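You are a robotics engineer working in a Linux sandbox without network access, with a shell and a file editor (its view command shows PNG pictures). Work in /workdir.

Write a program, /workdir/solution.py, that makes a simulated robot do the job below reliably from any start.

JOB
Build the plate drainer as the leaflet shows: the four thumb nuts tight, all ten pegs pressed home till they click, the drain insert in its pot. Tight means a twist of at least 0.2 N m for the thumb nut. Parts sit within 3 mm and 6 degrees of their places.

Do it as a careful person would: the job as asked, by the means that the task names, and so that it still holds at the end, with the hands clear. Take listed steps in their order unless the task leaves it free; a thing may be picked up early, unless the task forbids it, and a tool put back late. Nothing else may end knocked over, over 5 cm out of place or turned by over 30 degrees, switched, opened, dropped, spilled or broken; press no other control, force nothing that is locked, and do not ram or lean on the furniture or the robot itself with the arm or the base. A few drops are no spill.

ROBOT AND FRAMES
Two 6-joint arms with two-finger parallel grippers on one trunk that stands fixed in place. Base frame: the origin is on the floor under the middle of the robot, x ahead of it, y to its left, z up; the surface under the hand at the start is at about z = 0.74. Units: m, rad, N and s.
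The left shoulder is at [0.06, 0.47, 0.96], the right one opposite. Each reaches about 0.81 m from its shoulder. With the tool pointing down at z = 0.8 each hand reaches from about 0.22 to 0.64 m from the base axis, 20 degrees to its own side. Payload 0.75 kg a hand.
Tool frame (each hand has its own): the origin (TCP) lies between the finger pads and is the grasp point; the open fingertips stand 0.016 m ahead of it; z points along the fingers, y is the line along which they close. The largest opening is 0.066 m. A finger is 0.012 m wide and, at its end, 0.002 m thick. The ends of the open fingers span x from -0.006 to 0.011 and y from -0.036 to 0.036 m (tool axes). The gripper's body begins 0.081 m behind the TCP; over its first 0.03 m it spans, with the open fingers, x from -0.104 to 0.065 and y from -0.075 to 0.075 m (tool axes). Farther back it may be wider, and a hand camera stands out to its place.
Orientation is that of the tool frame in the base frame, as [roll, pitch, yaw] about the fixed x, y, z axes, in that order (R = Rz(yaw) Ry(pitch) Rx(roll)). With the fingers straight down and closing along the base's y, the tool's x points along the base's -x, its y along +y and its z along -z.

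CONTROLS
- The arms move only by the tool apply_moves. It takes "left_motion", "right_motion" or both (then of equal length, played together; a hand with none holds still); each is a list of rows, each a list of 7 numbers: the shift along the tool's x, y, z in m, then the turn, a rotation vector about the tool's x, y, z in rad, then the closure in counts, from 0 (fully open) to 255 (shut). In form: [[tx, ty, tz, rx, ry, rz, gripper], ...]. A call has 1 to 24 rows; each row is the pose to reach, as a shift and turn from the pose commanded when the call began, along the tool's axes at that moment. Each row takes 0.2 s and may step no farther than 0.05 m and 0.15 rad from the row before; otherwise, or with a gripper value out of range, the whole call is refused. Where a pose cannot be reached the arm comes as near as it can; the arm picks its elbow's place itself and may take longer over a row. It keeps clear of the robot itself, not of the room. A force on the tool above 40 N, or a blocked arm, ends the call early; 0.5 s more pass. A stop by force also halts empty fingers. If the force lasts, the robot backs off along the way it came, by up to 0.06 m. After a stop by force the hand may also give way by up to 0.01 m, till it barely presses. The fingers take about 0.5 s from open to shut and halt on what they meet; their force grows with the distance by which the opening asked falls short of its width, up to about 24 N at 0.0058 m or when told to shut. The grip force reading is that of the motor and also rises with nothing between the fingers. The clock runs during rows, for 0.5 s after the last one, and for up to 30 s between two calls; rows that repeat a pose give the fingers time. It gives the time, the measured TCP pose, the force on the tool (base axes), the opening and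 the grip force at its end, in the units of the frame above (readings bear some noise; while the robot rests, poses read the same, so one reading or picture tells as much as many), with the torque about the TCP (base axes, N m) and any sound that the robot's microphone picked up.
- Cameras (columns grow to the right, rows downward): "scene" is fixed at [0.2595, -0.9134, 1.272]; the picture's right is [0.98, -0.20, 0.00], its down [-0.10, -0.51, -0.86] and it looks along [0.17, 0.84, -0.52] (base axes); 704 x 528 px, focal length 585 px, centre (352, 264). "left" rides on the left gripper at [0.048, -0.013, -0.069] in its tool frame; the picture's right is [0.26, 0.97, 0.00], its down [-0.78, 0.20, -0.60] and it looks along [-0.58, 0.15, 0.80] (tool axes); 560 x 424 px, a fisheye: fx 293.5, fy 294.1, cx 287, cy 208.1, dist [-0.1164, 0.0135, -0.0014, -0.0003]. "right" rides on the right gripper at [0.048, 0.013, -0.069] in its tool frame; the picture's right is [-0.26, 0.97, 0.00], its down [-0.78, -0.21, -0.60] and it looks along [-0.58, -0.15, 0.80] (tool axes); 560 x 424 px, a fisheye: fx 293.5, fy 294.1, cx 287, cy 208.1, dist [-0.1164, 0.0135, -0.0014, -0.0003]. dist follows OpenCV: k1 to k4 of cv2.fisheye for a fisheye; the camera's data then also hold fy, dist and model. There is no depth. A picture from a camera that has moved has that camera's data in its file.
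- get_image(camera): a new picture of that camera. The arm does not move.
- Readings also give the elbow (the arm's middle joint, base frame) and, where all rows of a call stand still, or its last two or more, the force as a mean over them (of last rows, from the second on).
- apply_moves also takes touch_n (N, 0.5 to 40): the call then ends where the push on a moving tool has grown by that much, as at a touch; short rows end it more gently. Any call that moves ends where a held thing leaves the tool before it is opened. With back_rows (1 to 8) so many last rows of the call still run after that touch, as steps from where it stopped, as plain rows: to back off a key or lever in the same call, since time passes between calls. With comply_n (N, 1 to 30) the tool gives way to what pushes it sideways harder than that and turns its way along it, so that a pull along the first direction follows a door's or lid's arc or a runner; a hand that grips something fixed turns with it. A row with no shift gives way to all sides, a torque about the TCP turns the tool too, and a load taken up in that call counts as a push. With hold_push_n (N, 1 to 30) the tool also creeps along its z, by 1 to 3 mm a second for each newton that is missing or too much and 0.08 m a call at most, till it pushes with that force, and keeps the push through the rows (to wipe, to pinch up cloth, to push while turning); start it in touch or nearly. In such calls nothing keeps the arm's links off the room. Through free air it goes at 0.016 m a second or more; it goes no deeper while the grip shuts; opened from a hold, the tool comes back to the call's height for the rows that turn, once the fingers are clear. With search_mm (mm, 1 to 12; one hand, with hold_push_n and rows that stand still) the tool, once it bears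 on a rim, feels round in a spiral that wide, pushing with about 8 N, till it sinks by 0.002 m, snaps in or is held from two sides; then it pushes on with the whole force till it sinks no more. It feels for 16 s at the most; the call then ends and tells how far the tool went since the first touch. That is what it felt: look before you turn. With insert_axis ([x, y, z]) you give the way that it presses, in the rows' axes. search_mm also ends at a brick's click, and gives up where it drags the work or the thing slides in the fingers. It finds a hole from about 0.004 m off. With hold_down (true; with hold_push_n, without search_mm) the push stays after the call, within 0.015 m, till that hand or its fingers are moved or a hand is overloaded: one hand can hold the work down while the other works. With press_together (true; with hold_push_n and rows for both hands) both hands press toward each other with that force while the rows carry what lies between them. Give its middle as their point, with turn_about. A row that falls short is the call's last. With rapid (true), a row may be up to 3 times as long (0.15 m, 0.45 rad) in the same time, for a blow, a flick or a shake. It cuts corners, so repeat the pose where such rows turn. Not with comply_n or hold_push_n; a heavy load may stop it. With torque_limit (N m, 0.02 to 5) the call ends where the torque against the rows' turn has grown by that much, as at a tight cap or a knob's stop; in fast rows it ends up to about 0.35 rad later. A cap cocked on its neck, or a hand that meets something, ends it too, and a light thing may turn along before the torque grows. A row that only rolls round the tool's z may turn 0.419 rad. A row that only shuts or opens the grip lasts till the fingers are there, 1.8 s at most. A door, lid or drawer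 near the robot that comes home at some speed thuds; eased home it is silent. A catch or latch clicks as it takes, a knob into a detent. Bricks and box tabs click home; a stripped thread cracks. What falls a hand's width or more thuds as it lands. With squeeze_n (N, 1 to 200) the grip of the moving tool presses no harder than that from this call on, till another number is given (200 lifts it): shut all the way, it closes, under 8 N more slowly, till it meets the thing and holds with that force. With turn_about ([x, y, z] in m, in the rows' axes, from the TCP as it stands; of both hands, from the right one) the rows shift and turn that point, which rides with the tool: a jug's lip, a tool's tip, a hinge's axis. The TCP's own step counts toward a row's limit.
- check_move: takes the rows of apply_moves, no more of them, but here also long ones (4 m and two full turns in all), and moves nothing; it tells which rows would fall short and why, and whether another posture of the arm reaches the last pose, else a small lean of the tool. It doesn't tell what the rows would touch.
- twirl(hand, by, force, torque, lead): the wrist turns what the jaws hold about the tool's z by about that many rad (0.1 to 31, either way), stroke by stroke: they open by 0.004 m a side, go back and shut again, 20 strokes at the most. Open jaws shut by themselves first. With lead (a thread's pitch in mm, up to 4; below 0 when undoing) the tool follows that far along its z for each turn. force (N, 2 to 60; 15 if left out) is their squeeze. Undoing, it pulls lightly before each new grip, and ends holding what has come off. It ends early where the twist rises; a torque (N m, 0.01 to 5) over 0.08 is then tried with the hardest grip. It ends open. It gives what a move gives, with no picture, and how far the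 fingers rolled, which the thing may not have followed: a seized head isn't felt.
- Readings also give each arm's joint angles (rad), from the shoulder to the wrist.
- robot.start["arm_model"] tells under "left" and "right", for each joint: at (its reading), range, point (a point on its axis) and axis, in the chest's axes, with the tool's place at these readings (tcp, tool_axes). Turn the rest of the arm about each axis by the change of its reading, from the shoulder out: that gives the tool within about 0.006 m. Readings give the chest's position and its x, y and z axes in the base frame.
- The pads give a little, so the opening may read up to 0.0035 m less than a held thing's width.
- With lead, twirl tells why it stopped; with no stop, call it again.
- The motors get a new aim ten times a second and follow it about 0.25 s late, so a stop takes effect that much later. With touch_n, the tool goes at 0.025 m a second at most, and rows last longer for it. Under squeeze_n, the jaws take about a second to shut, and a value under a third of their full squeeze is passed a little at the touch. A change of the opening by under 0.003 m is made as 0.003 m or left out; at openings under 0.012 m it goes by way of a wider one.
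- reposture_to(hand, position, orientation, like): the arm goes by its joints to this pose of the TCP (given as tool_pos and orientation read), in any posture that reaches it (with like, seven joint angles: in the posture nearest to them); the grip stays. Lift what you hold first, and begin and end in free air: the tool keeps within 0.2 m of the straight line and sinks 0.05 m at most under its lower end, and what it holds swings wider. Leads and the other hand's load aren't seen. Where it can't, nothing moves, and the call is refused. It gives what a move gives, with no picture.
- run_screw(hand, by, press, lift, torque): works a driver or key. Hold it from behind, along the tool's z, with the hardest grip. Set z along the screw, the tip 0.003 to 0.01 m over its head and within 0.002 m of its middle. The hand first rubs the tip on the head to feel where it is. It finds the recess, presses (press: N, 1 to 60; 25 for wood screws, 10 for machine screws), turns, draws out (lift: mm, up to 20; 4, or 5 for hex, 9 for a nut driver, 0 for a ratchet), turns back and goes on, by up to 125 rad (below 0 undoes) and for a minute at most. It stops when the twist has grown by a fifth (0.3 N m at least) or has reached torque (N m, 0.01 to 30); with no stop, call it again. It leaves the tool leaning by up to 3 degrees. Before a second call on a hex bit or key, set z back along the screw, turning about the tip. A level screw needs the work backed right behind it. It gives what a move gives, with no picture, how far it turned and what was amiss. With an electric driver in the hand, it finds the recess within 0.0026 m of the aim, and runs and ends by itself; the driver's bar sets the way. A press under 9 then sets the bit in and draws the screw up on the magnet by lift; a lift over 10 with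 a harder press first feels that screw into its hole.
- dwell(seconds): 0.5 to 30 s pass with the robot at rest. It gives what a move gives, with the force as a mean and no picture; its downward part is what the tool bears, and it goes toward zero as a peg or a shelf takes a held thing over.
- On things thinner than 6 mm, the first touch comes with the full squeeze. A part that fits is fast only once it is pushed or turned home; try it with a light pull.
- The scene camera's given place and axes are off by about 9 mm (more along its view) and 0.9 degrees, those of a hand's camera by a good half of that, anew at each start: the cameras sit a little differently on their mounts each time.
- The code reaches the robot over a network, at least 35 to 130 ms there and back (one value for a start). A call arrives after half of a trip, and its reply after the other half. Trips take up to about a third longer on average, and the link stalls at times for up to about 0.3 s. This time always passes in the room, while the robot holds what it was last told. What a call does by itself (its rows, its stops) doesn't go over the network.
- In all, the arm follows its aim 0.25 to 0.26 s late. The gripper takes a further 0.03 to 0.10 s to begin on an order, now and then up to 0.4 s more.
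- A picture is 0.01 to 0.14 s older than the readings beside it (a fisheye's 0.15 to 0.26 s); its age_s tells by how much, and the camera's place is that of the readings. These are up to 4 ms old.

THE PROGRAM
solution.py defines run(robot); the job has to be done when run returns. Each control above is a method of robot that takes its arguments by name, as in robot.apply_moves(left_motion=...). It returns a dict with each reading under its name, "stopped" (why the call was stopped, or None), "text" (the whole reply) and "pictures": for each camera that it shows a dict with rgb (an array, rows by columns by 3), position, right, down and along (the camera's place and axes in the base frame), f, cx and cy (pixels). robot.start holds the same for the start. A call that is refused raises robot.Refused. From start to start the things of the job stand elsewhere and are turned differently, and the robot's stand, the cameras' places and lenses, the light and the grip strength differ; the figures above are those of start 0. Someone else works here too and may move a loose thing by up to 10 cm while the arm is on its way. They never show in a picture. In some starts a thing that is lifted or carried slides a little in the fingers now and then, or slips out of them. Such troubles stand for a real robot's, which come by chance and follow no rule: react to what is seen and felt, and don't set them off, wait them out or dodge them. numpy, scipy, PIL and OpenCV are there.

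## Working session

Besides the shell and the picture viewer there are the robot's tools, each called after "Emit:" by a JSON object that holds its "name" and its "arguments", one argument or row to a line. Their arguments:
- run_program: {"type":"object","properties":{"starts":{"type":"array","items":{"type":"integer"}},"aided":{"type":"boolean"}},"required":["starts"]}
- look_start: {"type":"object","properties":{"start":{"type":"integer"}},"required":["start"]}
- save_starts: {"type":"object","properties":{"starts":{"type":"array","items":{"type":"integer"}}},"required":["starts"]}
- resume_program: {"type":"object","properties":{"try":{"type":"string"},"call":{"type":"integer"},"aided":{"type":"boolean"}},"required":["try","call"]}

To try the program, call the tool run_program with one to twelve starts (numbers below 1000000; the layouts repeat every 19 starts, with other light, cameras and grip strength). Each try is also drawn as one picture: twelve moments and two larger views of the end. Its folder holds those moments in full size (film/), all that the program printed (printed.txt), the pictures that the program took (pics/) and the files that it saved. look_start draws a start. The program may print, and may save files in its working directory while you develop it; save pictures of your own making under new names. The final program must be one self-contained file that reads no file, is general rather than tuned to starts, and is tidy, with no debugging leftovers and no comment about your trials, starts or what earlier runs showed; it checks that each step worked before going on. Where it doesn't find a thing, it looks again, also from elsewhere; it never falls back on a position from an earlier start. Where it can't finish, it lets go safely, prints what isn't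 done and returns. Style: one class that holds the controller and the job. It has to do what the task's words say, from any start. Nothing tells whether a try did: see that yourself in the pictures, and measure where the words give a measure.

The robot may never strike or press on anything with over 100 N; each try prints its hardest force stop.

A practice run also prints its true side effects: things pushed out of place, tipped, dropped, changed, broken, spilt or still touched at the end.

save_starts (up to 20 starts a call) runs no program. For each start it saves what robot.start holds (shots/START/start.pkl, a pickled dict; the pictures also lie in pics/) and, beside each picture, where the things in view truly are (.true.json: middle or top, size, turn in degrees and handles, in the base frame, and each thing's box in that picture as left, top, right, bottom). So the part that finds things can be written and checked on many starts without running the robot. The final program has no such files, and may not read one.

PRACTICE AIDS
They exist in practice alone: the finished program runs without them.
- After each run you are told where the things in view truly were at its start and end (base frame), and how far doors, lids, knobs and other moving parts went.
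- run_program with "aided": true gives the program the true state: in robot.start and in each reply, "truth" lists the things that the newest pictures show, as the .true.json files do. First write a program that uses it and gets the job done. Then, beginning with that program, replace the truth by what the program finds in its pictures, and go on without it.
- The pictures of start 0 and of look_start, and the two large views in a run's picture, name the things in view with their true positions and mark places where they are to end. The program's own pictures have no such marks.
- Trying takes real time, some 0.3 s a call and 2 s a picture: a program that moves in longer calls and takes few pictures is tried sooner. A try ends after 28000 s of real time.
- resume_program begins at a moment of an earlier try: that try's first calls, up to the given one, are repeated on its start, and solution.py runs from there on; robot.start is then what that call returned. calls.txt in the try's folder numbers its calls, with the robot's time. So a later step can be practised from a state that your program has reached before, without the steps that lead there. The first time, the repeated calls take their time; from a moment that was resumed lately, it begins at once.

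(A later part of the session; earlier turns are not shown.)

```bash
cd /workdir && wc -l src/*.py && cat src/a_geo.py src/b_shape.py
```

```text
   148 src/a_geo.py
   114 src/b_shape.py
   230 src/c_vision.py
   189 src/d_find.py
   267 src/e_plan.py
   706 src/f_job.py
   394 src/g_fit.py
  2048 total
"""Builds the plate drainer: bearers, rails, thumb nuts, pegs, pot and insert.

Every part has a small model of convex pieces whose outlines are fitted to the
hand cameras' pictures. The drainer's base doubles as the target on which both
arms are calibrated.
"""
from contextlib import suppress
from itertools import product
from types import SimpleNamespace as Record

import cv2
import numpy as np
from scipy.ndimage import maximum_filter1d
from scipy.optimize import least_squares
from scipy.spatial import ConvexHull
from scipy.spatial.transform import Rotation
from scipy.stats import siegelslopes

TABLE = 0.74
UP = np.array([0.0, 0.0, 1.0])
DOWN = np.diag([-1.0, 1.0, -1.0])
AROUND = np.array([(0, 0), (-1, 0), (1, 0), (0, 1), (0, -1)])


# ---------------------------------------------------------------- geometry

def rot(vector):
    return cv2.Rodrigues(np.asarray(vector, float))[0]


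def rotvec(matrix):
    return Rotation.from_matrix(matrix[:3, :3]).as_rotvec()


def frame(position=(0, 0, 0), axes=None):
    pose = np.eye(4)
    pose[:3, 3] = position
    if axes is not None:
        pose[:3, :3] = axes
    return pose


def shift(x=0.0, y=0.0, z=0.0):
    return frame((x, y, z))


def spin(x=0.0, y=0.0, z=0.0):
    return frame(axes=rot((x, y, z)))


def twist(six):
    return frame(six[:3], rot(six[3:6]))


def inverse(pose):
    return frame(-pose[:3, :3].T @ pose[:3, 3], pose[:3, :3].T)


def carry(pose, points):
    return np.asarray(points) @ pose[:3, :3].T + pose[:3, 3]


def nudged(pose, six):
    """The pose shifted, and turned about its own origin, along the outer axes."""
    return frame(pose[:3, 3] + six[:3], rot(six[3:6]) @ pose[:3, :3])


def gap(start, end):
    """The nudge that takes one pose to another."""
    return np.r_[end[:3, 3] - start[:3, 3], rotvec(end[:3, :3] @ start[:3, :3].T)]


def size(vectors):
    return np.sqrt(np.sum(np.square(vectors), axis=-1))


def unit(vectors):
    return vectors / (size(vectors)[..., None] + 1e-12)


def heading(vector):
    return np.arctan2(vector[1], vector[0])


def wrap(angle, period=2 * np.pi):
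    return (angle + period / 2) % period - period / 2


def lean(pose):
    """The angle between a pose's z axis and the vertical, whichever way up."""
    return np.arccos(min(1.0, abs(pose[2, 2])))


def pointing(yaw, tilt=0.0, toward=None):
    """Tool axes: fingers down, camera facing along yaw, tips swung out toward a heading."""
    toward = yaw if toward is None else toward
    return rot(np.array([np.sin(toward), -np.cos(toward), 0]) * tilt) @ rot(UP * yaw) @ DOWN


def squared(rows):
    """The rotation nearest to three given axes."""
    left, _, right = np.linalg.svd(np.array(rows, float).T)
    return left @ right


# ---------------------------------------------------------------- kinematics

UPPER_ARM, FOREARM, HAND = 0.3059, 0.3, 0.2
CROOK = np.arctan2(0.0595, 0.3)


def turns(axis, angles):
    return Rotation.from_rotvec(np.outer(angles, np.eye(3)[axis])).as_matrix()


def forward(joints):
    """Tool poses about the shoulder, one for each row of joint angles."""
    waist, shoulder, elbow, forearm, wrist, roll = np.atleast_2d(joints).T
    upper = turns(2, waist) @ turns(1, shoulder + CROOK)
    lower = turns(2, waist) @ turns(1, shoulder + elbow)
    poses = np.tile(np.eye(4), (len(waist), 1, 1))
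    poses[:, :3, :3] = lower @ turns(2, forearm) @ turns(1, wrist) @ turns(2, roll)
    poses[:, :3, 3] = UPPER_ARM * upper[..., 2] + FOREARM * lower[..., 2] + HAND * poses[:, :3, 2]
    return poses


def leverage(joints, riding):
    """How each joint, column by column, nudges a pose that rides with the tool."""
    poses = forward(joints + np.eye(7, 6, -1) * 1e-5) @ riding
    turned = poses[1:, :3, :3] @ poses[0, :3, :3].T
    return np.r_[(poses[1:, :3, 3] - poses[0, :3, 3]).T, turned[:, [2, 0, 1], [1, 2, 0]].T] / 1e-5


def backward(poses):
    """Joint angles for tool poses about the shoulder, and how far out each puts the wrist."""
    poses = np.reshape(poses, (-1, 4, 4))
    centre = poses[:, :3, 3] - HAND * poses[:, :3, 2]
    stretch = size(centre)
    bend = np.arccos(np.clip((stretch ** 2 - UPPER_ARM ** 2 - FOREARM ** 2)
                             / (2 * UPPER_ARM * FOREARM), -1, 1))
    upper = (np.arctan2(size(centre[:, :2]), centre[:, 2])
             - np.arctan2(FOREARM * np.sin(bend), UPPER_ARM + FOREARM * np.cos(bend)))
    waist = np.arctan2(centre[:, 1], centre[:, 0])
    rest = (turns(2, waist) @ turns(1, upper + bend)).transpose(0, 2, 1) @ poses[:, :3, :3]
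    return np.c_[waist, upper - CROOK, bend + CROOK, np.arctan2(rest[:, 1, 2], rest[:, 0, 2]),
                 np.arccos(np.clip(rest[:, 2, 2], -1, 1)),
                 np.arctan2(rest[:, 2, 1], -rest[:, 2, 0])], stretch


# ---------------------------------------------------------------- shapes

STUDS = [(u, v) for u in (-0.142, 0.066) for v in (0.045, -0.045)]
STUD_HOLES = {"bearer": 0.045, "rail": 0.104}
THREAD = 0.0009
RING = 0.1265
PEG_HOLES = [0.032 * k for k in range(-2, 3)]


def circle(radius, z, x=0.0, y=0.0, count=20):
    angles = np.arange(count) * 2 * np.pi / count
    radius /= np.sqrt(np.cos(np.pi / count))
    return np.c_[x + radius * np.cos(angles), y + radius * np.sin(angles), np.full(count, z)]


def drum(radius, low, high, x=0.0, y=0.0):
    return np.r_[circle(radius, low, x, y), circle(radius, high, x, y)]


def block(length, width, height, centre=(0, 0, 0)):
    return np.array([[x, y, z] for x in (-length, length) for y in (-width, width)
                     for z in (-height, height)]) / 2 + centre


def piece(points, look=None, weight=1.0, facing=0, solid=True):
    """A convex piece. One with a facing is a flat mark, seen only from that side along z."""
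    return Record(points=np.array(points, float), look=look, weight=weight, facing=facing,
                  solid=solid and not facing)


def base_shape():
    """The origin is on the table under the middle; x runs toward the pot's ring."""
    tray = [circle(0.0122, z, x * 0.1553, y * 0.0726, 16)
            for x in (-1, 1) for y in (-1, 1) for z in (0.005, 0.0152)]
    return ([piece(np.vstack(tray), "grey", solid=False),
             piece(circle(0.0322, 0.0168, RING, count=32), "bright", 0.3, 1),
             piece(circle(0.0285, 0.0168, RING, count=32), "hole", 0.3, 1),
             piece(block(0.328, 0.163, 0.006, (0, 0, 0.003))), piece(drum(0.032, 0, 0.0168, RING))]
            + [piece(drum(0.0027, 0.036, 0.0475, u, v), "bright") for u, v in STUDS]
            + [piece(block(0.33, 0.004, 0.015, (0, side * 0.083, 0.0075))) for side in (-1, 1)]
            + [piece(block(0.004, 0.16, 0.015, (side * 0.1655, 0, 0.0075))) for side in (-1, 1)])


def bar_shape(length, width, height, stud_holes, peg_holes=()):
    return ([piece(block(length, width, height), "wood", 0.5)]
            + [piece(circle(0.0032, side * height / 2, x), "hole", facing=side)
               for x in (-stud_holes, stud_holes) for side in (1, -1)]
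            + [piece(circle(0.005, height / 2, x), "hole", facing=1) for x in peg_holes])


def peg_shape():
    dome = [circle(0.0058 * np.cos(a), 0.0365 + 0.006 * np.sin(a), count=12) for a in (0, 0.5, 1, 1.4)]
    return [piece(np.vstack([circle(0.0058, 0.026)] + dome), "green"),
            piece(drum(0.005, -0.0425, 0.026), "any", 0.3)]


def finger_shape(opening):
    """Both fingers in the tool's frame: blade, knuckle and root."""
    blade = np.array([[9.0, 0.65, 16.5], [-0.7, 0.05, 15.1], [19.9, 25.5, -38.5],
                      [-23.9, 6.45, -49.6], [17.2, 7.0, -38.5]])
    knuckle = drum(10.0, 5.5, 26.5, 18.2, -50.5)[:, [0, 2, 1]]
    root = np.array([[x, y, z] for y in (5.5, 27.0)
                     for x, z in ((25.0, -52.0), (-23.0, -46.0), (-33.0, -66.0), (21.0, -66.0))])
    return [piece((points / 1000 + [0, opening / 2, 0]) * [1, side, 1], look)
            for side in (-1, 1) for points, look in ((blade, "grey"), (knuckle, None), (root, None))]


def skin(parts, spacing):
    """Points all over the surface of the solid pieces."""
    cloud = []
    for part in (part for part in parts if part.solid):
        low, high = part.points.min(0), part.points.max(0)
        counts = np.ceil((high - low) / spacing).astype(int) + 1
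        grid = np.stack(np.meshgrid(*map(np.linspace, low, high, counts)), -1).reshape(-1, 3)
        faces = ConvexHull(part.points).equations
        depth = (grid @ faces[:, :3].T + faces[:, 3]).max(1)
        cloud += [grid[(depth < 1e-6) & (depth > -0.9 * spacing)], part.points]
    return np.vstack(cloud)


SHAPES = {
    "base": base_shape(),
    "board": [piece(block(0.31, 0.2, 0.01), "any")],
    "bearer": bar_shape(0.128, 0.026, 0.016, STUD_HOLES["bearer"]),
    "rail": bar_shape(0.240, 0.028, 0.018, STUD_HOLES["rail"], PEG_HOLES),
    "nut": [piece(drum(0.013, -0.003, 0.007), "green"), piece(drum(0.0075, -0.007, -0.003), "green", 0.3),
            piece(circle(0.0031, 0.007), "hole", facing=1), piece(circle(0.0031, -0.007), "hole", 0.3, -1)],
    "peg": peg_shape(),
    "pot": [piece(np.r_[circle(0.0275, -0.04), circle(0.028, 0.04)], "green"),
            piece(circle(0.0249, 0.04), "hole", facing=1)],
    "insert": [piece(drum(0.0244, -0.05, -0.047), "white"), piece(drum(0.0035, -0.04, 0.033), "white", 0.5),
               piece(drum(0.0076, 0.036, 0.049), "white"), piece(circle(0.0178, -0.047), "dots", facing=1)],
}
SKINS = {kind: skin(parts, 0.002) for kind, parts in SHAPES.items()}
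ROUND = ("nut", "peg", "pot", "insert")
FOOT = piece(circle(0.005, -0.0425), "pale", 2.0, solid=False)


def underside(kind, pose):
    """The height of a part's lowest point."""
    return min(carry(pose, part.points)[:, 2].min() for part in SHAPES[kind])


def sole(kind):
    """From a part's origin down to the middle of its underside."""
    return shift(z=underside(kind, np.eye(4)))


def resting(kind, position, axes, level):
    """The pose, so turned and over that place, in which a part just touches a level."""
    pose = frame((position[0], position[1], 0), axes)
    return shift(z=level - underside(kind, pose)) @ pose
```

```bash
cd /workdir && cat src/c_vision.py src/d_find.py
```

```text
# ---------------------------------------------------------------- pictures

# Per look: the colour mix whose step locates an edge, and log-colour mixes
# in one of which the inside has to exceed the outside by about one.
LOOKS = {
    "grey": ((-1, 0, 1), [(-6.7, 0, 6.7)]),
    "green": ((-1, 1, 0), [(-8.3, 8.3, 0)]),
    "hole": ((-1, 0, 0), [(-5, 0, 0)]),
    "dots": ((-1, 0, 0), [(-2, 0, 0)]),
    "bright": ((0.3, 0.3, 0.4), [(0, 0, 5)]),
    "wood": (None, [(10, 0, -10), (2.5, 0, 0)]),
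    "pale": (None, [(-5, 0, 10)]),
    "white": (None, [(-10, 0, 10), (0, 0, 3), (0, 0, -3)]),
    "any": (None, []),
}


def pixels(lens, points):
    """Where points in a fisheye camera's frame fall in its picture."""
    off_axis = np.hypot(points[..., 0], points[..., 1]) + 1e-12
    angle = np.minimum(np.arctan2(off_axis, points[..., 2]), 1.5)
    square = angle * angle
    k = lens["dist"]
    scale = angle * (1 + square * (k[0] + square * (k[1] + square * (k[2] + square * k[3]))))
    scale /= off_axis
    return np.stack([lens["cx"] + lens["f"] * scale * points[..., 0],
                     lens["cy"] + lens["fy"] * scale * points[..., 1]], -1)


def sample(image, places, border=0):
    return cv2.remap(image, places.astype(np.float32), None, cv2.INTER_LINEAR,
                     borderMode=cv2.BORDER_CONSTANT, borderValue=border)


def outline(part, seen_from, spacing):
    """Points along a piece's silhouette in the camera's frame, with outward normals."""
    corners = carry(seen_from, part.points)
    ranges = size(corners)
    sights = corners / ranges[:, None]
    middle = unit(sights.mean(0))
    across = unit(np.array([middle[2], 0, -middle[0]]))
    plane = sights @ np.c_[across, np.cross(middle, across)]
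    plane /= np.maximum(sights @ middle, 0.05)[:, None]
    first = cv2.convexHull(plane.astype(np.float32), returnPoints=False)[:, 0]
    second = np.roll(first, -1)
    lengths = size(sights[second] - sights[first]) + 1e-9
    ends = np.cumsum(lengths)
    count = int(np.clip(ends[-1] / spacing, 12, 240))
    along = (np.arange(count) + 0.5) * ends[-1] / count
    side = np.searchsorted(ends, along)
    rest = (ends[side] - along) / lengths[side]
    first, second = first[side], second[side]
    near, far = rest / ranges[first], (1 - rest) / ranges[second]
    points = (near[:, None] * corners[first] + far[:, None] * corners[second])
    normals = unit(np.cross(sights[first], sights[second]))
    return points / (near + far)[:, None], -normals * np.sign(normals @ middle)[:, None]


def paint(image, lens, seen_from, part, value, margin=2):
    """Fills a piece's silhouette."""
    if carry(seen_from, part.points)[:, 2].max() > 0:
        points, normals = outline(part, seen_from, 0.02)
        border = pixels(lens, unit(points) + normals * margin / lens["f"])
        cv2.fillPoly(image, [np.round(border).astype(np.int32)], float(value))


def cover_up(view, things, lift=0.0):
    """Marks where things lie in a view, each piece by the height of its top; round things so much higher."""
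    view.cover = view.hand.copy()
    layers = [(carry(thing.pose, part.points)[:, 2].max() + lift * (thing.kind in ROUND),
               inverse(view.camera) @ thing.pose, part)
              for thing in things for part in SHAPES[thing.kind] if part.solid]
    for top, seen_from, part in sorted(layers, key=lambda layer: layer[0]):
        paint(view.cover, view.lens, seen_from, part, top)
    np.maximum(view.cover, view.hand, out=view.cover)


def edge_profiles(view, parts, pose, reach):
    """How much like its edge the picture looks across each visible point of the outline."""
    seen_from = inverse(view.camera) @ pose
    focal = view.lens["f"]
    steps = np.arange(-reach - 3, reach + 4) / focal
    found = []
    for index, part in enumerate(parts):
        if not part.look:
            continue
        if part.facing:
            centre = carry(seen_from, part.points.mean(0))
            if -part.facing * unit(centre) @ seen_from[:3, 2] < 0.25:
                continue
        points, normals = outline(part, seen_from, 4 / focal)
        world = carry(view.camera, points)
        sights = unit(points)
        places = pixels(view.lens, sights[:, None] + steps[:, None] * normals[:, None])
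        cover = sample(view.cover, places, 9.0)
        shown = cover[:, reach + 3] < world[:, 2] + 0.004
        if not shown.any():
            continue
        colour = sample(view.rgb, places[shown])
        sums = np.cumsum(np.pad(colour, ((0, 0), (1, 0), (0, 0))), 1)
        inside, outside = (sums[:, 3:-4] - sums[:, :-7]) / 3, (sums[:, 7:] - sums[:, 4:-3]) / 3
        drop = colour[:, 2:-4] - colour[:, 4:-2]
        locate, tests = LOOKS[part.look]
        strength = size(drop) / 1.7 if locate is None else np.maximum(drop @ locate, 0)
        strength /= (inside + outside).mean(-1) / 2 + 15
        if tests:
            strength *= np.clip(np.inner(np.log((inside + 6) / (outside + 6)), tests).max(-1), 0, 1)
        if part.look == "dots":
            strength = maximum_filter1d(strength, len(points) // 12 + 1, 0)
        strength *= cover[shown][:, 3:-3] < 5
        turned = normals[shown] @ view.camera[:3, :3].T * (focal / size(points[shown]))[:, None]
        slopes = np.c_[turned, np.cross(world[shown] - pose[:3, 3], turned)]
        found.append((strength, slopes, np.full(len(slopes), part.weight),
                      np.full(len(slopes), index), places[shown][:, 3:-3]))
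    return found


def best_edges(strength, expected, spread):
    """Per profile, the strongest edge near the expected offset: its offset and its certainty."""
    reach = strength.shape[1] // 2
    offsets = np.arange(-reach + 1, reach)
    before, here, after = strength[:, :-2], strength[:, 1:-1], strength[:, 2:]
    peaks = here * ((here >= before) & (here > after))
    best = np.argmax(peaks * np.exp(-0.5 * ((offsets - expected[:, None]) / spread) ** 2), 1)
    rows = np.arange(len(best))
    before, here, after = before[rows, best], here[rows, best], after[rows, best]
    fine = np.clip(0.5 * (after - before) / np.maximum(2 * here - before - after, 1e-6), -0.5, 0.5)
    peak = peaks[rows, best]
    return offsets[best] + fine, peak ** 2 / (peak ** 2 + 0.05 ** 2)


def lever(arm):
    """Restates a nudge about one point as a nudge about another that lies so far from it."""
    return np.block([[np.eye(3), np.cross(np.eye(3), arm).T], [np.zeros((3, 3)), np.eye(3)]])


def fit(parts, pose, views, doubt, reaches=(10, 6, 4), about=None):
    """Fits a shape's pose to the edges in some views, from a guess with the given doubt."""
    spread = lever(np.zeros(3) if about is None else about - pose[:3, 3]) / np.array(doubt)[:, None]
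    guess, prior = pose, spread.T @ spread
    result = Record(pose=pose, score=0.0, count=0, info=prior, scores=np.zeros(len(parts)))
    for stage, reach in enumerate(reaches):
        found = [row for view in views for row in edge_profiles(view, parts, pose, reach)]
        if not found:
            return result
        strength, slopes, weight, index, places = (np.concatenate(column) for column in zip(*found))
        step, earlier = np.zeros(6), gap(guess, pose)
        last = stage == len(reaches) - 1
        for spread in np.geomspace(reach * 0.7, 1.5 if last else reach * 0.3, 5):
            offset, certainty = best_edges(strength, slopes @ step, spread)
            for _ in range(2):
                miss = offset - slopes @ step
                trust = weight * certainty / (1 + (2 * miss / spread) ** 2) ** 2 / spread ** 2
                info = slopes.T * trust @ slopes
                step = np.linalg.solve(info + prior, slopes.T @ (trust * offset) - prior @ earlier)
        pose = nudged(pose, step)
    miss = offset - slopes @ step
    match = certainty * np.exp(-0.5 * (miss / 1.2) ** 2)
    counts = np.bincount(index, minlength=len(parts))
    return Record(pose=pose, score=match @ weight / weight.sum(), count=len(match), info=info + prior,
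                  scores=np.bincount(index, match, len(parts)) / np.maximum(counts, 1))


def best_fit(parts, guesses, views, doubt, reaches=(10, 6, 4), about=None, enough=1.0):
    """The best of the fits from several guesses, or the first that is good enough."""
    best = Record(score=-1.0, count=0)
    for guess in guesses:
        best = max(best, fit(parts, guess, views, doubt, reaches, about), key=lambda result: result.score)
        if best.score > enough:
            break
    return best


def flatten(view, image, height, xs, ys):
    """A picture as seen from straight above, on a level plane; rows run along x."""
    grid = np.stack(np.broadcast_arrays(xs[:, None], ys[None, :], height), -1)
    places = pixels(view.lens, carry(inverse(view.camera), grid))
    return sample(image, places), sample(view.cover, places, 9.0) < height


def tint(view, mix):
    return (np.log(view.rgb + 6) @ np.float32(mix)).astype(np.float32)


def box_kernel(length, width, yaw, cell, span):
    reach = np.arange(-span, span + 1) * cell
    along = reach[:, None] * np.cos(yaw) + reach * np.sin(yaw)
    across = reach * np.cos(yaw) - reach[:, None] * np.sin(yaw)
    kernel = (np.clip((length / 2 - np.abs(along)) / cell + 0.5, 0, 1)
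              * np.clip((width / 2 - np.abs(across)) / cell + 0.5, 0, 1))
    return kernel.astype(np.float32)


def under(image, kernel):
    return cv2.filter2D(image.astype(np.float32), -1, kernel, borderType=cv2.BORDER_CONSTANT)


def spot_base(view, around, span, swing):
    """The likeliest level pose, if any, of the grey base on the wooden top near a guess."""
    cell = 0.004
    steps = np.arange(-0.2 - span, 0.2 + span, cell)
    xs, ys = around[0, 3] + steps, around[1, 3] + steps
    warmth, shown = flatten(view, tint(view, (1, 0, -1)), TABLE + 0.008, xs, ys)
    if shown.sum() < 500:
        return []
    dazzled = flatten(view, view.rgb[..., 0], TABLE + 0.008, xs, ys)[0] > 240
    grey = np.clip(np.percentile(warmth[shown], 75) - warmth - 0.15, 0, 0.3) * (shown & ~dazzled)
    near = (np.abs(steps) < span)[:, None] & (np.abs(steps) < span)
    best, place = 0.08, []
    for yaw in heading(around[:, 0]) + np.arange(-swing, swing + 0.01, 0.04):
        inner, edge, outer = (box_kernel(0.335 + more, 0.170 + more, yaw, cell, 52)
                              for more in (-0.05, 0, 0.035))
        means = [under(grey, band) / (under(shown, band) + 0.15 * band.sum())
                 for band in (edge - 0.8 * inner, outer - edge)]
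        score = (means[0] - means[1]) * near
        i, j = np.unravel_index(score.argmax(), score.shape)
        if score[i, j] > best:
            best, place = score[i, j], [frame((xs[i], ys[j], TABLE), rot(UP * yaw))]
    return place


def find_fingers(views, mount):
    """Where the open fingers are seen, against where the camera's given mount would put them."""
    stack = np.array([view.rgb for view in views])
    warmth = np.square(np.maximum(stack[..., :1] - stack[..., 2:], 1))
    steady = [Record(lens=views[0].lens, rgb=(stack * warmth).sum(0) / warmth.sum(0), camera=mount,
                     cover=np.maximum(views[0].blank, -0.034))]
    guesses = [shift(*place) for place in product((-0.007, 0, 0.007), (-0.004, 0.004), (-0.007, 0, 0.007))]
    return best_fit(finger_shape(0.066), guesses, steady, [0.008] * 3 + [0.006] * 3, (16, 8, 4)).pose


# ---------------------------------------------------------------- finding things

CELL = 0.003
XS, YS = np.arange(0.15, 0.85, CELL), np.arange(-0.72, 0.72, CELL)
WARM, GREEN, COOL, PALE = (1, 0, -1), (-0.8, 1, -0.2), (-1, 0, 1), (-1, 1, 0)
DARK, BRIGHT = (-1, 0, 0), (0, 0.3, 0)

# How things stand out from above: tint, height, length, width, and the band round them.
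# Under DARK, the length is that between two opposite holes.
SIGNS = {
    "pot": [(GREEN, 0.785, 0.075, 0.075, 0.030), (GREEN, 0.760, 0.060, 0.060, 0.030),
            (GREEN, 0.776, 0.065, 0.065, 0.030)],
    "peg": [(GREEN, 0.827, 0.009, 0.009, 0.008), (GREEN, 0.752, 0.011, 0.011, 0.008),
            (GREEN, 0.850, 0.009, 0.009, 0.008), (GREEN, 0.784, 0.011, 0.011, 0.008)],
    "nut": [(GREEN, 0.753, 0.018, 0.018, 0.012), (GREEN, 0.787, 0.018, 0.018, 0.012)],
    "rail": [(DARK, 0.767, 0.208, 0.006, 0.006), (DARK, 0.758, 0.208, 0.006, 0.006),
             (WARM, 0.759, 0.240, 0.030, 0.010)],
    "bearer": [(DARK, 0.757, 0.090, 0.006, 0.006), (DARK, 0.766, 0.090, 0.006, 0.006),
               (WARM, 0.755, 0.128, 0.028, 0.010)],
    "insert": [(COOL, 0.750, 0.040, 0.040, 0.015), (COOL, 0.756, 0.100, 0.012, 0.015),
               (DARK, 0.753, 0.032, 0.003, 0.003)],
    "board": [(BRIGHT, 0.750, 0.310, 0.200, 0.020), (PALE, 0.750, 0.310, 0.200, 0.020)],
}


def top_view(views, mix, height):
    """The tint of a level plane as all views together show it, and where it is shown."""
    total, weights = np.zeros((2, len(XS), len(YS)), np.float32)
    for view in views:
        x, y, z = view.camera[:3, 3]
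        rows, columns = np.abs(XS - x) < 0.42, np.abs(YS - y) < 0.42
        image, shown = flatten(view, tint(view, mix), height, XS[rows], YS[columns])
        ranges = (XS[rows, None] - x) ** 2 + (YS[columns] - y) ** 2 + (z - height) ** 2
        weight = shown * (z - height) ** 2 / ranges ** 2 * (ranges < 0.25)
        total[np.ix_(rows, columns)] += weight * image
        weights[np.ix_(rows, columns)] += weight
    return total / (weights + 1e-3), weights > 0.5


def patches(image, shown, length, width, band, count):
    """Places and headings of the plain oblongs that stand out most on all their sides."""
    best, headings = np.zeros((2,) + image.shape)
    span = int((np.hypot(length, width) / 2 + 2 * band) / CELL)
    steps = np.arange(-span, span + 1)
    layers = np.dstack([shown, image * shown, image ** 2 * shown])
    for yaw in np.arange(0, np.pi, 0.016 / length) if length > width else [0.0]:
        inner = box_kernel(length, width, yaw, CELL, span)
        area, inside, square = np.moveaxis(under(layers, inner / inner.sum()), -1, 0)
        inside, square = inside / (area + 1e-4), square / (area + 1e-4)
        drops = []
        for turn, sides in ((0, (length + 2 * band, width)), (np.pi / 2, (length, width + 2 * band))):
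            flanks = box_kernel(*sides, yaw, CELL, span) - inner
            ahead = steps[:, None] * np.cos(yaw + turn) + steps * np.sin(yaw + turn) > 0
            for flank in (flanks * ahead, flanks * ~ahead):
                seen, total = np.moveaxis(under(layers[..., :2], flank / flank.sum()), -1, 0)
                drops.append((inside * seen - total) / (seen + 0.05))
        score = np.average(np.sort(drops, 0), 0, (3, 3, 1, 0)) * np.clip(2 * area - 0.4, 0, 1)
        if length > width:
            score /= 1 + 8 * np.sqrt(np.abs(square - inside ** 2))
        headings[score > best] = yaw
        np.maximum(best, score, out=best)
    found = []
    while len(found) < count and best.max() > 0.01:
        i, j = np.unravel_index(best.argmax(), best.shape)
        yaw = headings[i, j]
        found.append((XS[i], YS[j], yaw))
        along = (XS[:, None] - XS[i]) * np.cos(yaw) + (YS - YS[j]) * np.sin(yaw)
        across = (YS - YS[j]) * np.cos(yaw) - (XS[:, None] - XS[i]) * np.sin(yaw)
        best[(np.abs(along) < 0.6 * length + 0.005) & (np.abs(across) < 0.6 * width + 0.005)] = 0
    return found


def likely_places(views, count, mix, height, length, width, band):
    image, shown = top_view(views, mix, height)
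    if not shown.any():
        return []
    if mix is DARK:
        holes = np.array(patches(image, shown, width, width, band, 80)).reshape(-1, 3)
        return [(*(one + other)[:2] / 2, heading(one - other)) for index, one in enumerate(holes)
                for other in holes[:index] if abs(size(one - other) - length) < 0.0045][:count + 25]
    if mix not in (PALE, BRIGHT):
        image = np.maximum(image, np.median(image[shown]))
    return patches(image, shown, length, width, band, count + 8)


def postures(kind, x, y, yaw, height):
    """The ways in which a part may lie at a place, the usual one first."""
    facing = rot(UP * yaw)
    if kind in ("bearer", "rail"):
        return [frame((x, y, height), facing @ rot((roll, pitch, 0))) @ shift(z=-0.008)
                for roll, pitch in [(0, 0), (0, 0.1), (0, -0.1), (0.4, 0), (-0.4, 0)]] + [
            frame((x, y, height), facing @ rot((side * np.pi / 2, 0, 0))) for side in (1, -1)]
    if kind == "board":
        return [frame((x, y, TABLE + 0.005), facing)]
    if kind == "insert" and height > 0.753:
        return [frame((x, y, 0.758), facing @ rot(UP * end) @ rot((0, 1.75, 0))) for end in (0, np.pi)]
    if kind == "pot" and 0.77 < height < 0.78:
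        return [frame((x, y, height), rot(UP * a) @ rot((0, np.pi / 2, 0))) for a in np.arange(0, 6.2, np.pi / 8)]
    if kind == "peg" and height < 0.8:
        return [frame((x, y, height), rot(UP * a) @ rot((0, np.pi / 2 + slope, 0))) @ shift(z=-0.034)
                for slope in (0, -0.45 if height > 0.77 else 0.4) for a in np.arange(0, 6.2, np.pi / 12)]
    seen_at = {"insert": -0.048, "peg": 0.034, "nut": 0.002, "pot": height - 0.785}[kind]
    tilts = {"nut": [(0.7, 8), (np.pi / 2, 16), (np.pi, 1)], "peg": []}.get(kind, [(0.25, 8)])
    return [frame((x, y, height + 0.004 * (tilt > 1)), rot(tilt * np.array([np.cos(a), np.sin(a), 0])))
            @ shift(z=-seen_at) for tilt, count in [(0, 1)] + tilts for a in np.arange(count) * 2 * np.pi / count]


def views_of(views, point, count):
    """The views that show a point from nearest."""
    shown = []
    for view in views:
        seen = carry(inverse(view.camera), point)
        cover = sample(view.cover, pixels(view.lens, seen)[None, None], 9.0)[0, 0]
        if seen[2] > 0 and cover < point[2] + 0.02:
            shown.append(view)
    return sorted(shown, key=lambda view: size(view.camera[:3, 3] - point))[:count]


def best_posture(kind, guesses, views):
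    """The best fit from several guesses. Lying level is preferred where it fits about as well."""
    def attempt(guess, level, reaches):
        tilt = 0.002 if kind == "board" else 0.01 if level else 0.1 if kind in ("rail", "peg") else 0.2
        doubt = [0.008, 0.008, 0.0004 if kind == "board" else 0.005, tilt, tilt, 0.1 + tilt]
        result = fit(SHAPES[kind], guess, views, doubt, (24, 14, 8, 4) if kind == "pot" else reaches)
        return result.score - 0.04 * (not level), level, result

    trials = [attempt(guesses[0], True, (9, 5, 4))] if lean(guesses[0]) < 0.01 else []
    for guess in guesses * (kind != "board"):
        merit = max((trial[0] for trial in trials), default=0)
        if merit > 0.76 or (len(trials) == 2 and merit < 0.12 and lean(guesses[0]) < 0.01):
            break
        trials.append(attempt(guess, False, (9, 5, 4)))
    for merit, level, result in sorted(trials, key=lambda trial: -trial[0])[:4]:
        if 0.2 < merit and max(trial[0] for trial in trials) < 0.7:
            trials.append(attempt(result.pose, level, (18, 10, 6, 4)))
    return max(trials, key=lambda trial: trial[0])[2]


def overlaps(thing, point):
    """Whether a point is too near to a thing to be the middle of another."""
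    along = np.clip(carry(inverse(thing.pose), point)[0], *np.array([-1, 1]) * SKINS[thing.kind][:, 0].max())
    return size(point - carry(thing.pose, [along * (thing.kind not in ROUND), 0, 0])) < 0.013


def discover(kind, count, views, known, ground, enough):
    """Up to so many new things of a kind that fit well enough, given those that are known and the ground."""
    def open_ground(place):
        return ground[cells(np.array(place))] < TABLE + 0.04

    def is_new(result):
        x, y, _ = place = result.pose[:3, 3]
        if kind == "board":
            return 0.3 < x < 0.68 and abs(y) > 0.15 and all(y * other.pose[1, 3] < 0 for other in found)
        return (result.count > 20 and underside(kind, result.pose) > TABLE - 0.006 and open_ground(place)
                and not any(overlaps(other, place) for other in known + found if other.kind in HOLDS))

    found, doubtful = [], []
    for sign in SIGNS[kind]:
        for view in views:
            cover_up(view, known + found, 0.1)
        for x, y, yaw in likely_places(views, count, *sign):
            if not open_ground((x, y)):
                continue
            near = views_of(views, np.array([x, y, sign[1]]), 5)
            result = best_posture(kind, postures(kind, x, y, yaw, sign[1]), near)
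            if result.score > (0.45 if kind == "peg" else 0.56 if kind in ROUND else 0.66) and is_new(result):
                found.append(Record(kind=kind, pose=result.pose, seat=None))
                if len(found) == count:
                    return found
            else:
                doubtful.append(result)
    for result in sorted(doubtful, key=lambda result: -result.score):
        if len(found) < count and result.score > enough and is_new(result):
            found.append(Record(kind=kind, pose=result.pose, seat=None))
    return found


def table_bounds(views, middle):
    """How far ahead the wooden top begins, and the line on which the leaflet stands at its back."""
    warmth = top_view(views, WARM, TABLE)[0]
    rises, xs = warmth[4:] - warmth[:-4], XS[2:-2]
    edge = xs[np.argmax(np.median(rises[:, np.abs(YS - middle) < 0.3], 1) * (xs < 0.42))]
    behind = np.abs(xs - edge - 0.4) < 0.05
    sides = middle + np.linspace(-0.15, 0.15, 6)
    feet = [xs[np.argmin(np.median(rises[:, np.abs(YS - y) < 0.03], 1) * behind)] for y in sides]
    slope, start = siegelslopes(feet, sides)
    return edge, slope, start
```

```bash
cd /workdir && cat src/e_plan.py
```

```text
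# ---------------------------------------------------------------- planning

GRID = 0.002
GRID_X, GRID_Y = np.meshgrid(np.arange(0, 1, GRID), np.arange(-0.8, 0.8, GRID), indexing="ij")
FINGERS = np.vstack([skin([part], 0.003 if part.look else 0.009) for part in finger_shape(1e-6)])
BODY = skin([piece(block(0.066, 0.15, 0.026, (-0.007, 0, -0.09))),
             piece(block(0.071, 0.05, 0.041, (-0.0755, 0, -0.1145))),
             piece(block(0.039, 0.05, 0.021, (0.0455, 0, -0.0815))),
             piece(block(0.078, 0.07, 0.127, (-0.003, 0, -0.1665)))], 0.015)

# Where each kind may be held: width between the pads, roll and height of the grip on the part,
# how far out on the fingers it may lie, tilts of the hand (below zero the camera is low),
# shifts along a bar, and whether the part can be seated from there.
TILTS = (0, 0.26, -0.26, 0.52, -0.52, -0.75)
STEEP = tuple(side * tilt for tilt in (0.66, 0.85, 1.1, 1.35, 1.6, 1.9, 2.2) for side in (1, -1))
BAR_HOLDS = [(0.017, roll, 0.006, (0.010, 0.013), TILTS, (0, 0.02, -0.02), False) for roll in (np.pi / 2, -np.pi / 2)]
HOLDS = {
    "bearer": [(0.026, 0, 0.002, (0.010, 0.013), TILTS, (0, 0.02, -0.02), True)] + BAR_HOLDS,
    "rail": [(0.028, 0, 0.002, (0.009, 0.013), TILTS, (0, 0.025, -0.025), True)] + BAR_HOLDS,
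    "nut": [(0.0256, 0, 0.002, (0.0105, 0.013), (0,), (0,), True),
            (0.0256, 0, 0.002, (0.0105, 0.013), TILTS[1:5] + STEEP, (0,), False),
            (0.0256, 0, 0.001, (0.013, 0.0155), (2.35, -2.35, 2.55, -2.55, np.pi), (0,), False)],
    "peg": [(0.0116, 0, 0.031, (0.003, 0.013), TILTS[:5] + (-0.68,), (0,), True),
            (0.0116, 0, 0.031, (0.013, 0.0145), (-0.87, -0.97, -1.08), (0,), False),
            *[(0.01, 0, height, (0.0125,), (-1.3, -1.57, -1.85), (0,), False) for height in (0.01, -0.02)]],
    "pot": [(0.056, 0, 0.028, (0.0,), TILTS[:5], (0,), True),
            (0.056, 0, 0.028, (0.0,), (-0.75,), (0,), False),
            (0.056, 0, 0.01, (0.0,), STEEP[2:], (0,), False)],
    "insert": [(0.015, 0, 0.042, (0.008, 0.013), TILTS[:5], (0,), True),
               (0.015, 0, 0.042, (0.008, 0.013), (-0.75, -0.95), (0,), False),
               *[(0.007, 0, height, (0.01,), STEEP[2:], (0,), False) for height in (-0.02, 0.005)]],
}

# Per kind: the lean from which it falls back upright, and the level patch that it needs.
FOOTING = {"bearer": (0.87, 0.14, 0.038), "rail": (0.87, 0.25, 0.04), "nut": (0.9, 0.022, 0.022),
           "peg": (0.0, 0.11, 0.025), "pot": (0.3, 0.07, 0.07), "insert": (0.3, 0.062, 0.062)}


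def cells(points):
    return (np.clip((points[..., 0] / GRID + 0.5).astype(int), 0, GRID_X.shape[0] - 1),
            np.clip(((points[..., 1] + 0.8) / GRID + 0.5).astype(int), 0, GRID_X.shape[1] - 1))


def disc(radius):
    return cv2.getStructuringElement(cv2.MORPH_ELLIPSE, (2 * round(radius / GRID) + 1,) * 2)


def relief(ground, things):
    """The height of everything on the table, as it is and with margins round it."""
    heights = ground.copy()
    for thing in things:
        points = carry(thing.pose, SKINS[thing.kind])
        np.maximum.at(heights, cells(points), points[:, 2])
    heights = cv2.morphologyEx(heights, cv2.MORPH_CLOSE, np.ones((3, 3)))
    return Record(heights=heights, tight=cv2.dilate(heights, disc(0.002)),
                  easy=cv2.dilate(heights, disc(0.006)), wide=cv2.dilate(heights, disc(0.016)))


def lenient(land, give):
    """A relief with next to no margins, whose low ledges count as so much lower."""
    ledges = np.where(land.heights < TABLE + 0.02, np.maximum(land.heights - give, TABLE), land.tight)
    return Record(tight=ledges, easy=land.tight, wide=land.easy - 0.005)


def clearance(heights, poses, points):
    """For each pose, how high its lowest point stays over the relief."""
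    world = points @ poses[:, :3, :3].transpose(0, 2, 1) + poses[:, None, :3, 3]
    return (world[..., 2] - heights[cells(world)]).min(1)


def fingers(opening):
    return FINGERS + np.outer(np.sign(FINGERS[:, 1]), (0, opening / 2, 0))


def wrist_strain(stretch, uprightness):
    """The cost of a long reach and of a leaning hand."""
    cost = (np.maximum(stretch - 0.53, 0) / 0.035) ** 2 + 400 * np.maximum(stretch - 0.584, 0) + 3 * (1 - uprightness)
    return np.where((stretch < 0.595) & (stretch > 0.15) & (uprightness > 0.44), cost, np.inf)


def strain(arm, poses):
    """The cost of holding each tool pose: infinite out of reach, and high where something went wrong."""
    joints, stretch = backward(inverse(arm.root) @ poses)
    _, shoulder, elbow, forearm, wrist, roll = (joints - arm.offsets).T
    cost = (wrist_strain(stretch, -poses[:, 2, 2]) + (np.maximum(0.6 - wrist, 0) / 0.25) ** 2
            + 0.5 * forearm ** 2 + 0.03 * roll ** 2)
    for setback in arm.setbacks:
        cost += 4 * (np.abs((poses - setback) * (1, 1, 1, 10)).max((1, 2)) < 0.2)
    return np.where((shoulder < 1.15) & (elbow < 2.9) & (np.abs(forearm) < 2) & (wrist > 0.25)
                    & (wrist < 2.05) & (np.abs(roll) < 2.8), cost, np.inf)


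def cheapest(arm, poses, opening, land, extra=0.0):
    """The cost and the index of the best tool pose that is in reach and touches nothing."""
    cost = strain(arm, poses) + extra
    points = fingers(opening)
    best = (np.inf, 0)
    for index in np.argsort(cost):
        if not cost[index] < best[0]:
            break
        pose = poses[index:index + 1]
        if clearance(land.wide, pose, BODY)[0] > 0.008 and clearance(land.tight, pose, points)[0] > 0:
            best = min(best, (cost[index] + 1.5 * (clearance(land.easy, pose, points)[0] < 0.001), index))
    return best


def grips(kind):
    """The tool poses, in a part's frame, in which the hand may hold it."""
    for width, roll, height, depths, tilts, shifts, seats in HOLDS[kind]:
        for tilt, depth, along, spare in product(tilts, depths, shifts, (0.018, 0.01)):
            tool = (spin(x=roll) @ shift(along, 0, height) @ spin(y=tilt) @ frame(axes=DOWN)
                    @ shift(0 if kind == "nut" and seats else -0.004, 0, -depth))
            yield Record(tool=tool, width=width, opening=min(width + spare, 0.066), seats=seats,
                         tilt=tilt, family=(roll, tilt, height),
                         cost=(depth > depths[0]) * 0.7 + (spare < 0.018) * 0.7 + abs(along) * 25 + (tilt > 0) * 0.3
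                         + (kind == "peg") * 8 * max(-tilt - 0.52, 0))


def turnings(kind):
    """The turns about a part's own axis that leave it the same."""
    return np.array([spin(z=yaw) for yaw in np.arange(0, 6.28, np.pi / 12 if kind in ROUND else np.pi)])


GRIPS = {kind: list(grips(kind)) for kind in HOLDS}
TURNINGS = {kind: turnings(kind) for kind in HOLDS}


def ways(arms, kind, pose, land, choice, cramped=False):
    """For each arm and each family of the chosen grips, the cheapest way to hold a part at a pose.

    The hand may come at a low part leaning sideways, and in a cramped place with one finger
    right at its flank: the pads turn and centre it as they shut.
    """
    slants = (0, 0.14, -0.14, 0.28, -0.28) if kind in ("bearer", "rail", "nut") else (0,)
    slacks = np.array(list(product(slants, (0, 1, -1) if cramped else (0,))))
    leans = np.array([shift(z=0.01) @ spin(x=slant) @ shift(z=-0.01) for slant, _ in slacks])
    turned, best = TURNINGS[kind], {}
    for arm in arms:
        for grip in choice(arm):
            key = (arm.name, grip.family)
            if key in best and best[key].cost <= grip.cost + best[key].strain:
                continue
            leans[:, 1, 3] = 0.01 * np.sin(slacks[:, 0]) + slacks[:, 1] * (
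                (grip.opening - grip.width) / 2 + (0.001 if kind == "peg" else -0.001))
            tools = ((turned @ grip.tool)[:, None] @ leans).reshape(-1, 4, 4)
            cost, index = cheapest(arm, pose @ tools, grip.opening, land, np.tile(np.abs(slacks) @ (8, 1), len(turned)))
            if cost + grip.cost < (best[key].cost if key in best else np.inf):
                best[key] = Record(arm=arm, grip=grip, tool=tools[index], cost=cost + grip.cost,
                                   strain=strain(arm, pose @ tools[index:index + 1])[0],
                                   held=inverse(turned[index // len(slacks)] @ grip.tool))
    return sorted(best.values(), key=lambda way: way.cost)


def endings(arms, kind, goal, land):
    """Per arm, the grips with which a part can be seated at a goal, each with the cost of that added.

    A peg may also be taken steeply by its cap, and then be swivelled into one of those grips.
    """
    found = {arm.name: [] for arm in arms}
    for arm, grip in product(arms, GRIPS[kind]):
        if grip.seats:
            cost = cheapest(arm, goal @ TURNINGS[kind] @ grip.tool, grip.width + 0.008, land)[0]
        else:
            swivels = kind == "peg" and grip.tilt > -1.2
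            cost = min((other.cost + 3 for other in found[arm.name] if swivels), default=np.inf)
        if cost < np.inf:
            found[arm.name].append(Record(**{**vars(grip), "cost": grip.cost + 1.5 * cost}))
    return {name: sorted(some, key=lambda grip: grip.cost) for name, some in found.items()}


def route(arm, goal, land, points):
    """A way to a tool pose, straight in the joints and lifted as far as the relief asks."""
    start, end = backward(inverse(arm.root) @ np.array([arm.pose, goal]))[0]
    trial = forward(np.linspace(start, end, 12))
    rows = sum(max(size(step[:3]) / 0.04, size(step[3:]) / 0.13) for step in map(gap, trial, trial[1:]))
    count = int(rows) + 1
    poses = arm.root @ forward(np.linspace(start, end, 3 * count + 1))
    need = poses[:, 2, 3] + np.maximum(0.018 - clearance(land.wide, poses, points), 0)
    need = maximum_filter1d(need, 5)
    poses[:, 2, 3] = np.minimum(np.maximum.accumulate(need), np.maximum.accumulate(need[::-1])[::-1])
    for pose in poses:
        wrist = pose[:3, 3] - HAND * pose[:3, 2] - arm.root[:3, 3]
        room = np.sqrt(max(0.597 ** 2 - wrist[2] ** 2, 0.01))
        pose[:2, 3] -= wrist[:2] * max(1 - room / size(wrist[:2]), 0)
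    return [*poses[::3], goal]


def level_spots(land, allowed, length, width, yaw):
    """Well spread places where a patch of this size lies level: x, y, height, and how cramped each is."""
    heights = np.where(allowed, land.heights, 9.0).astype(np.float32)[::2, ::2]
    span = int(np.hypot(length, width) / (4 * GRID)) + 1
    patch = disc(length / 4) if length == width else (box_kernel(length, width, yaw, 2 * GRID, span) > 0.5)
    top, bottom = (extreme(heights, patch.astype(np.uint8)) for extreme in (cv2.dilate, cv2.erode))
    level = (top - bottom < 0.0025) & (top < TABLE + 0.045)
    margin = np.minimum(cv2.distanceTransform(level.astype(np.uint8), cv2.DIST_L2, 3) * 2 * GRID, 0.05)
    blocks = margin[:245, :399].reshape(35, 7, 57, 7).transpose(0, 2, 1, 3).reshape(35, 57, 49)
    rows, columns = np.nonzero(blocks.max(-1) > 0)
    inner = blocks.argmax(-1)[rows, columns]
    i, j = 7 * rows + inner // 7, 7 * columns + inner % 7
    return np.c_[GRID_X[2 * i, 2 * j], GRID_Y[2 * i, 2 * j], top[i, j], 3 * (1 - margin[i, j] / 0.05) ** 2]


def rough_strain(arm, spots, tools):
    """For each spot and each tool pose relative to it, the part of the strain that needs no joints."""
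    wrists = tools[:, :3, 3] - HAND * tools[:, :3, 2] - arm.root[:3, 3]
    return wrist_strain(size(spots[:, None, :3] + wrists), -tools[:, 2, 2])


def attitudes(thing):
    """How a part may be put down: its axes when let go and once it has settled, and a cost."""
    axes, axis = thing.pose[:3, :3], thing.pose[:3, 2]
    tilt = np.arccos(np.clip(axis[2], -1, 1))
    righting = unit(np.cross(axis, UP))
    upright = rot(righting * tilt) @ axes
    limit = FOOTING[thing.kind][0]
    found = [(rot(righting * (tilt - left)) @ axes, upright, 5 * left)
             for left in (0, limit / 2, limit) if limit > 0 and left < tilt + 0.01]
    if thing.kind in ("peg", "pot") and tilt > 0.9:
        level = rot(righting * (tilt - np.pi / 2)) @ axes
        return found + [(level, level, 0.0), (axes, level, 1.0)]
    if thing.kind == "nut" and tilt > 2.2:
        found += [(edgewise, edgewise, 0.0) for edgewise in (spin(x=np.pi / 2) @ TURNINGS["nut"][::2])[:, :3, :3]]
    return found + [(axes, axes, 0.0)] * bool(tilt > limit)


def staging(arms, thing, takes, ends, land, allowed):
    """Ways to put a part down elsewhere, the most promising first.

    They are ranked by how well the grips that are to follow could then take it.
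    """
    kind, plans = thing.kind, []
    for axes, settled, handicap in attitudes(thing):
        lying = lean(settled) > 0.1
        length, width = (0.13, 0.06) if lying and kind in ("pot", "insert") else FOOTING[kind][1:]
        axis = settled[:, 2] if lying and kind in ROUND else settled[:, 0]
        follow = {arm.name: [grip for grip in ends[arm.name] if grip.opening > grip.width + 0.012 or kind == "pot"]
                  for arm in arms}
        if lying and kind != "peg":
            follow = {arm.name: [grip for grip in GRIPS[kind] if grip.cost < 0.5 and abs(grip.tilt) < 1.15]
                      for arm in arms}
            handicap += 12
        spots = None
        for yaw in np.arange(0, 6.28, np.pi / 8):
            if spots is None or length > width:
                spots = level_spots(land, allowed, length, width, heading(axis) + yaw)
            released, rested = (resting(kind, (0, 0), rot(UP * yaw) @ some, 0) for some in (axes, settled))
            put = np.array([rough_strain(take.arm, spots, (released @ inverse(take.held))[None])[:, 0] + take.cost
                            for take in takes])
            then = np.full(len(spots), 30.0)
            for arm in arms:
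                families = {grip.family: grip for grip in follow[arm.name][::-1]}
                for grip in families.values():
                    tools = rested @ TURNINGS[kind][::2 if kind in ROUND else 1] @ grip.tool
                    tools = tools[np.abs(tools[:, 2, 1]) < 0.3]
                    if len(tools):
                        then = np.minimum(then, rough_strain(arm, spots, tools).min(1) + grip.cost)
            total = put + then + handicap + spots[:, 3] + 3 * size(spots[:, :2] - thing.pose[:2, 3])
            for index in np.argsort(total, None)[:150]:
                take, spot = np.unravel_index(index, total.shape)
                if total[take, spot] < np.inf:
                    there = shift(*spots[spot, :3])
                    plans.append(Record(rank=total[take, spot], take=takes[take], released=there @ released,
                                        rested=there @ rested, direct=handicap < 12,
                                        cost=total[take, spot] - put[take, spot] - then[spot] + takes[take].cost))
    return sorted(plans, key=lambda plan: plan.rank)
```

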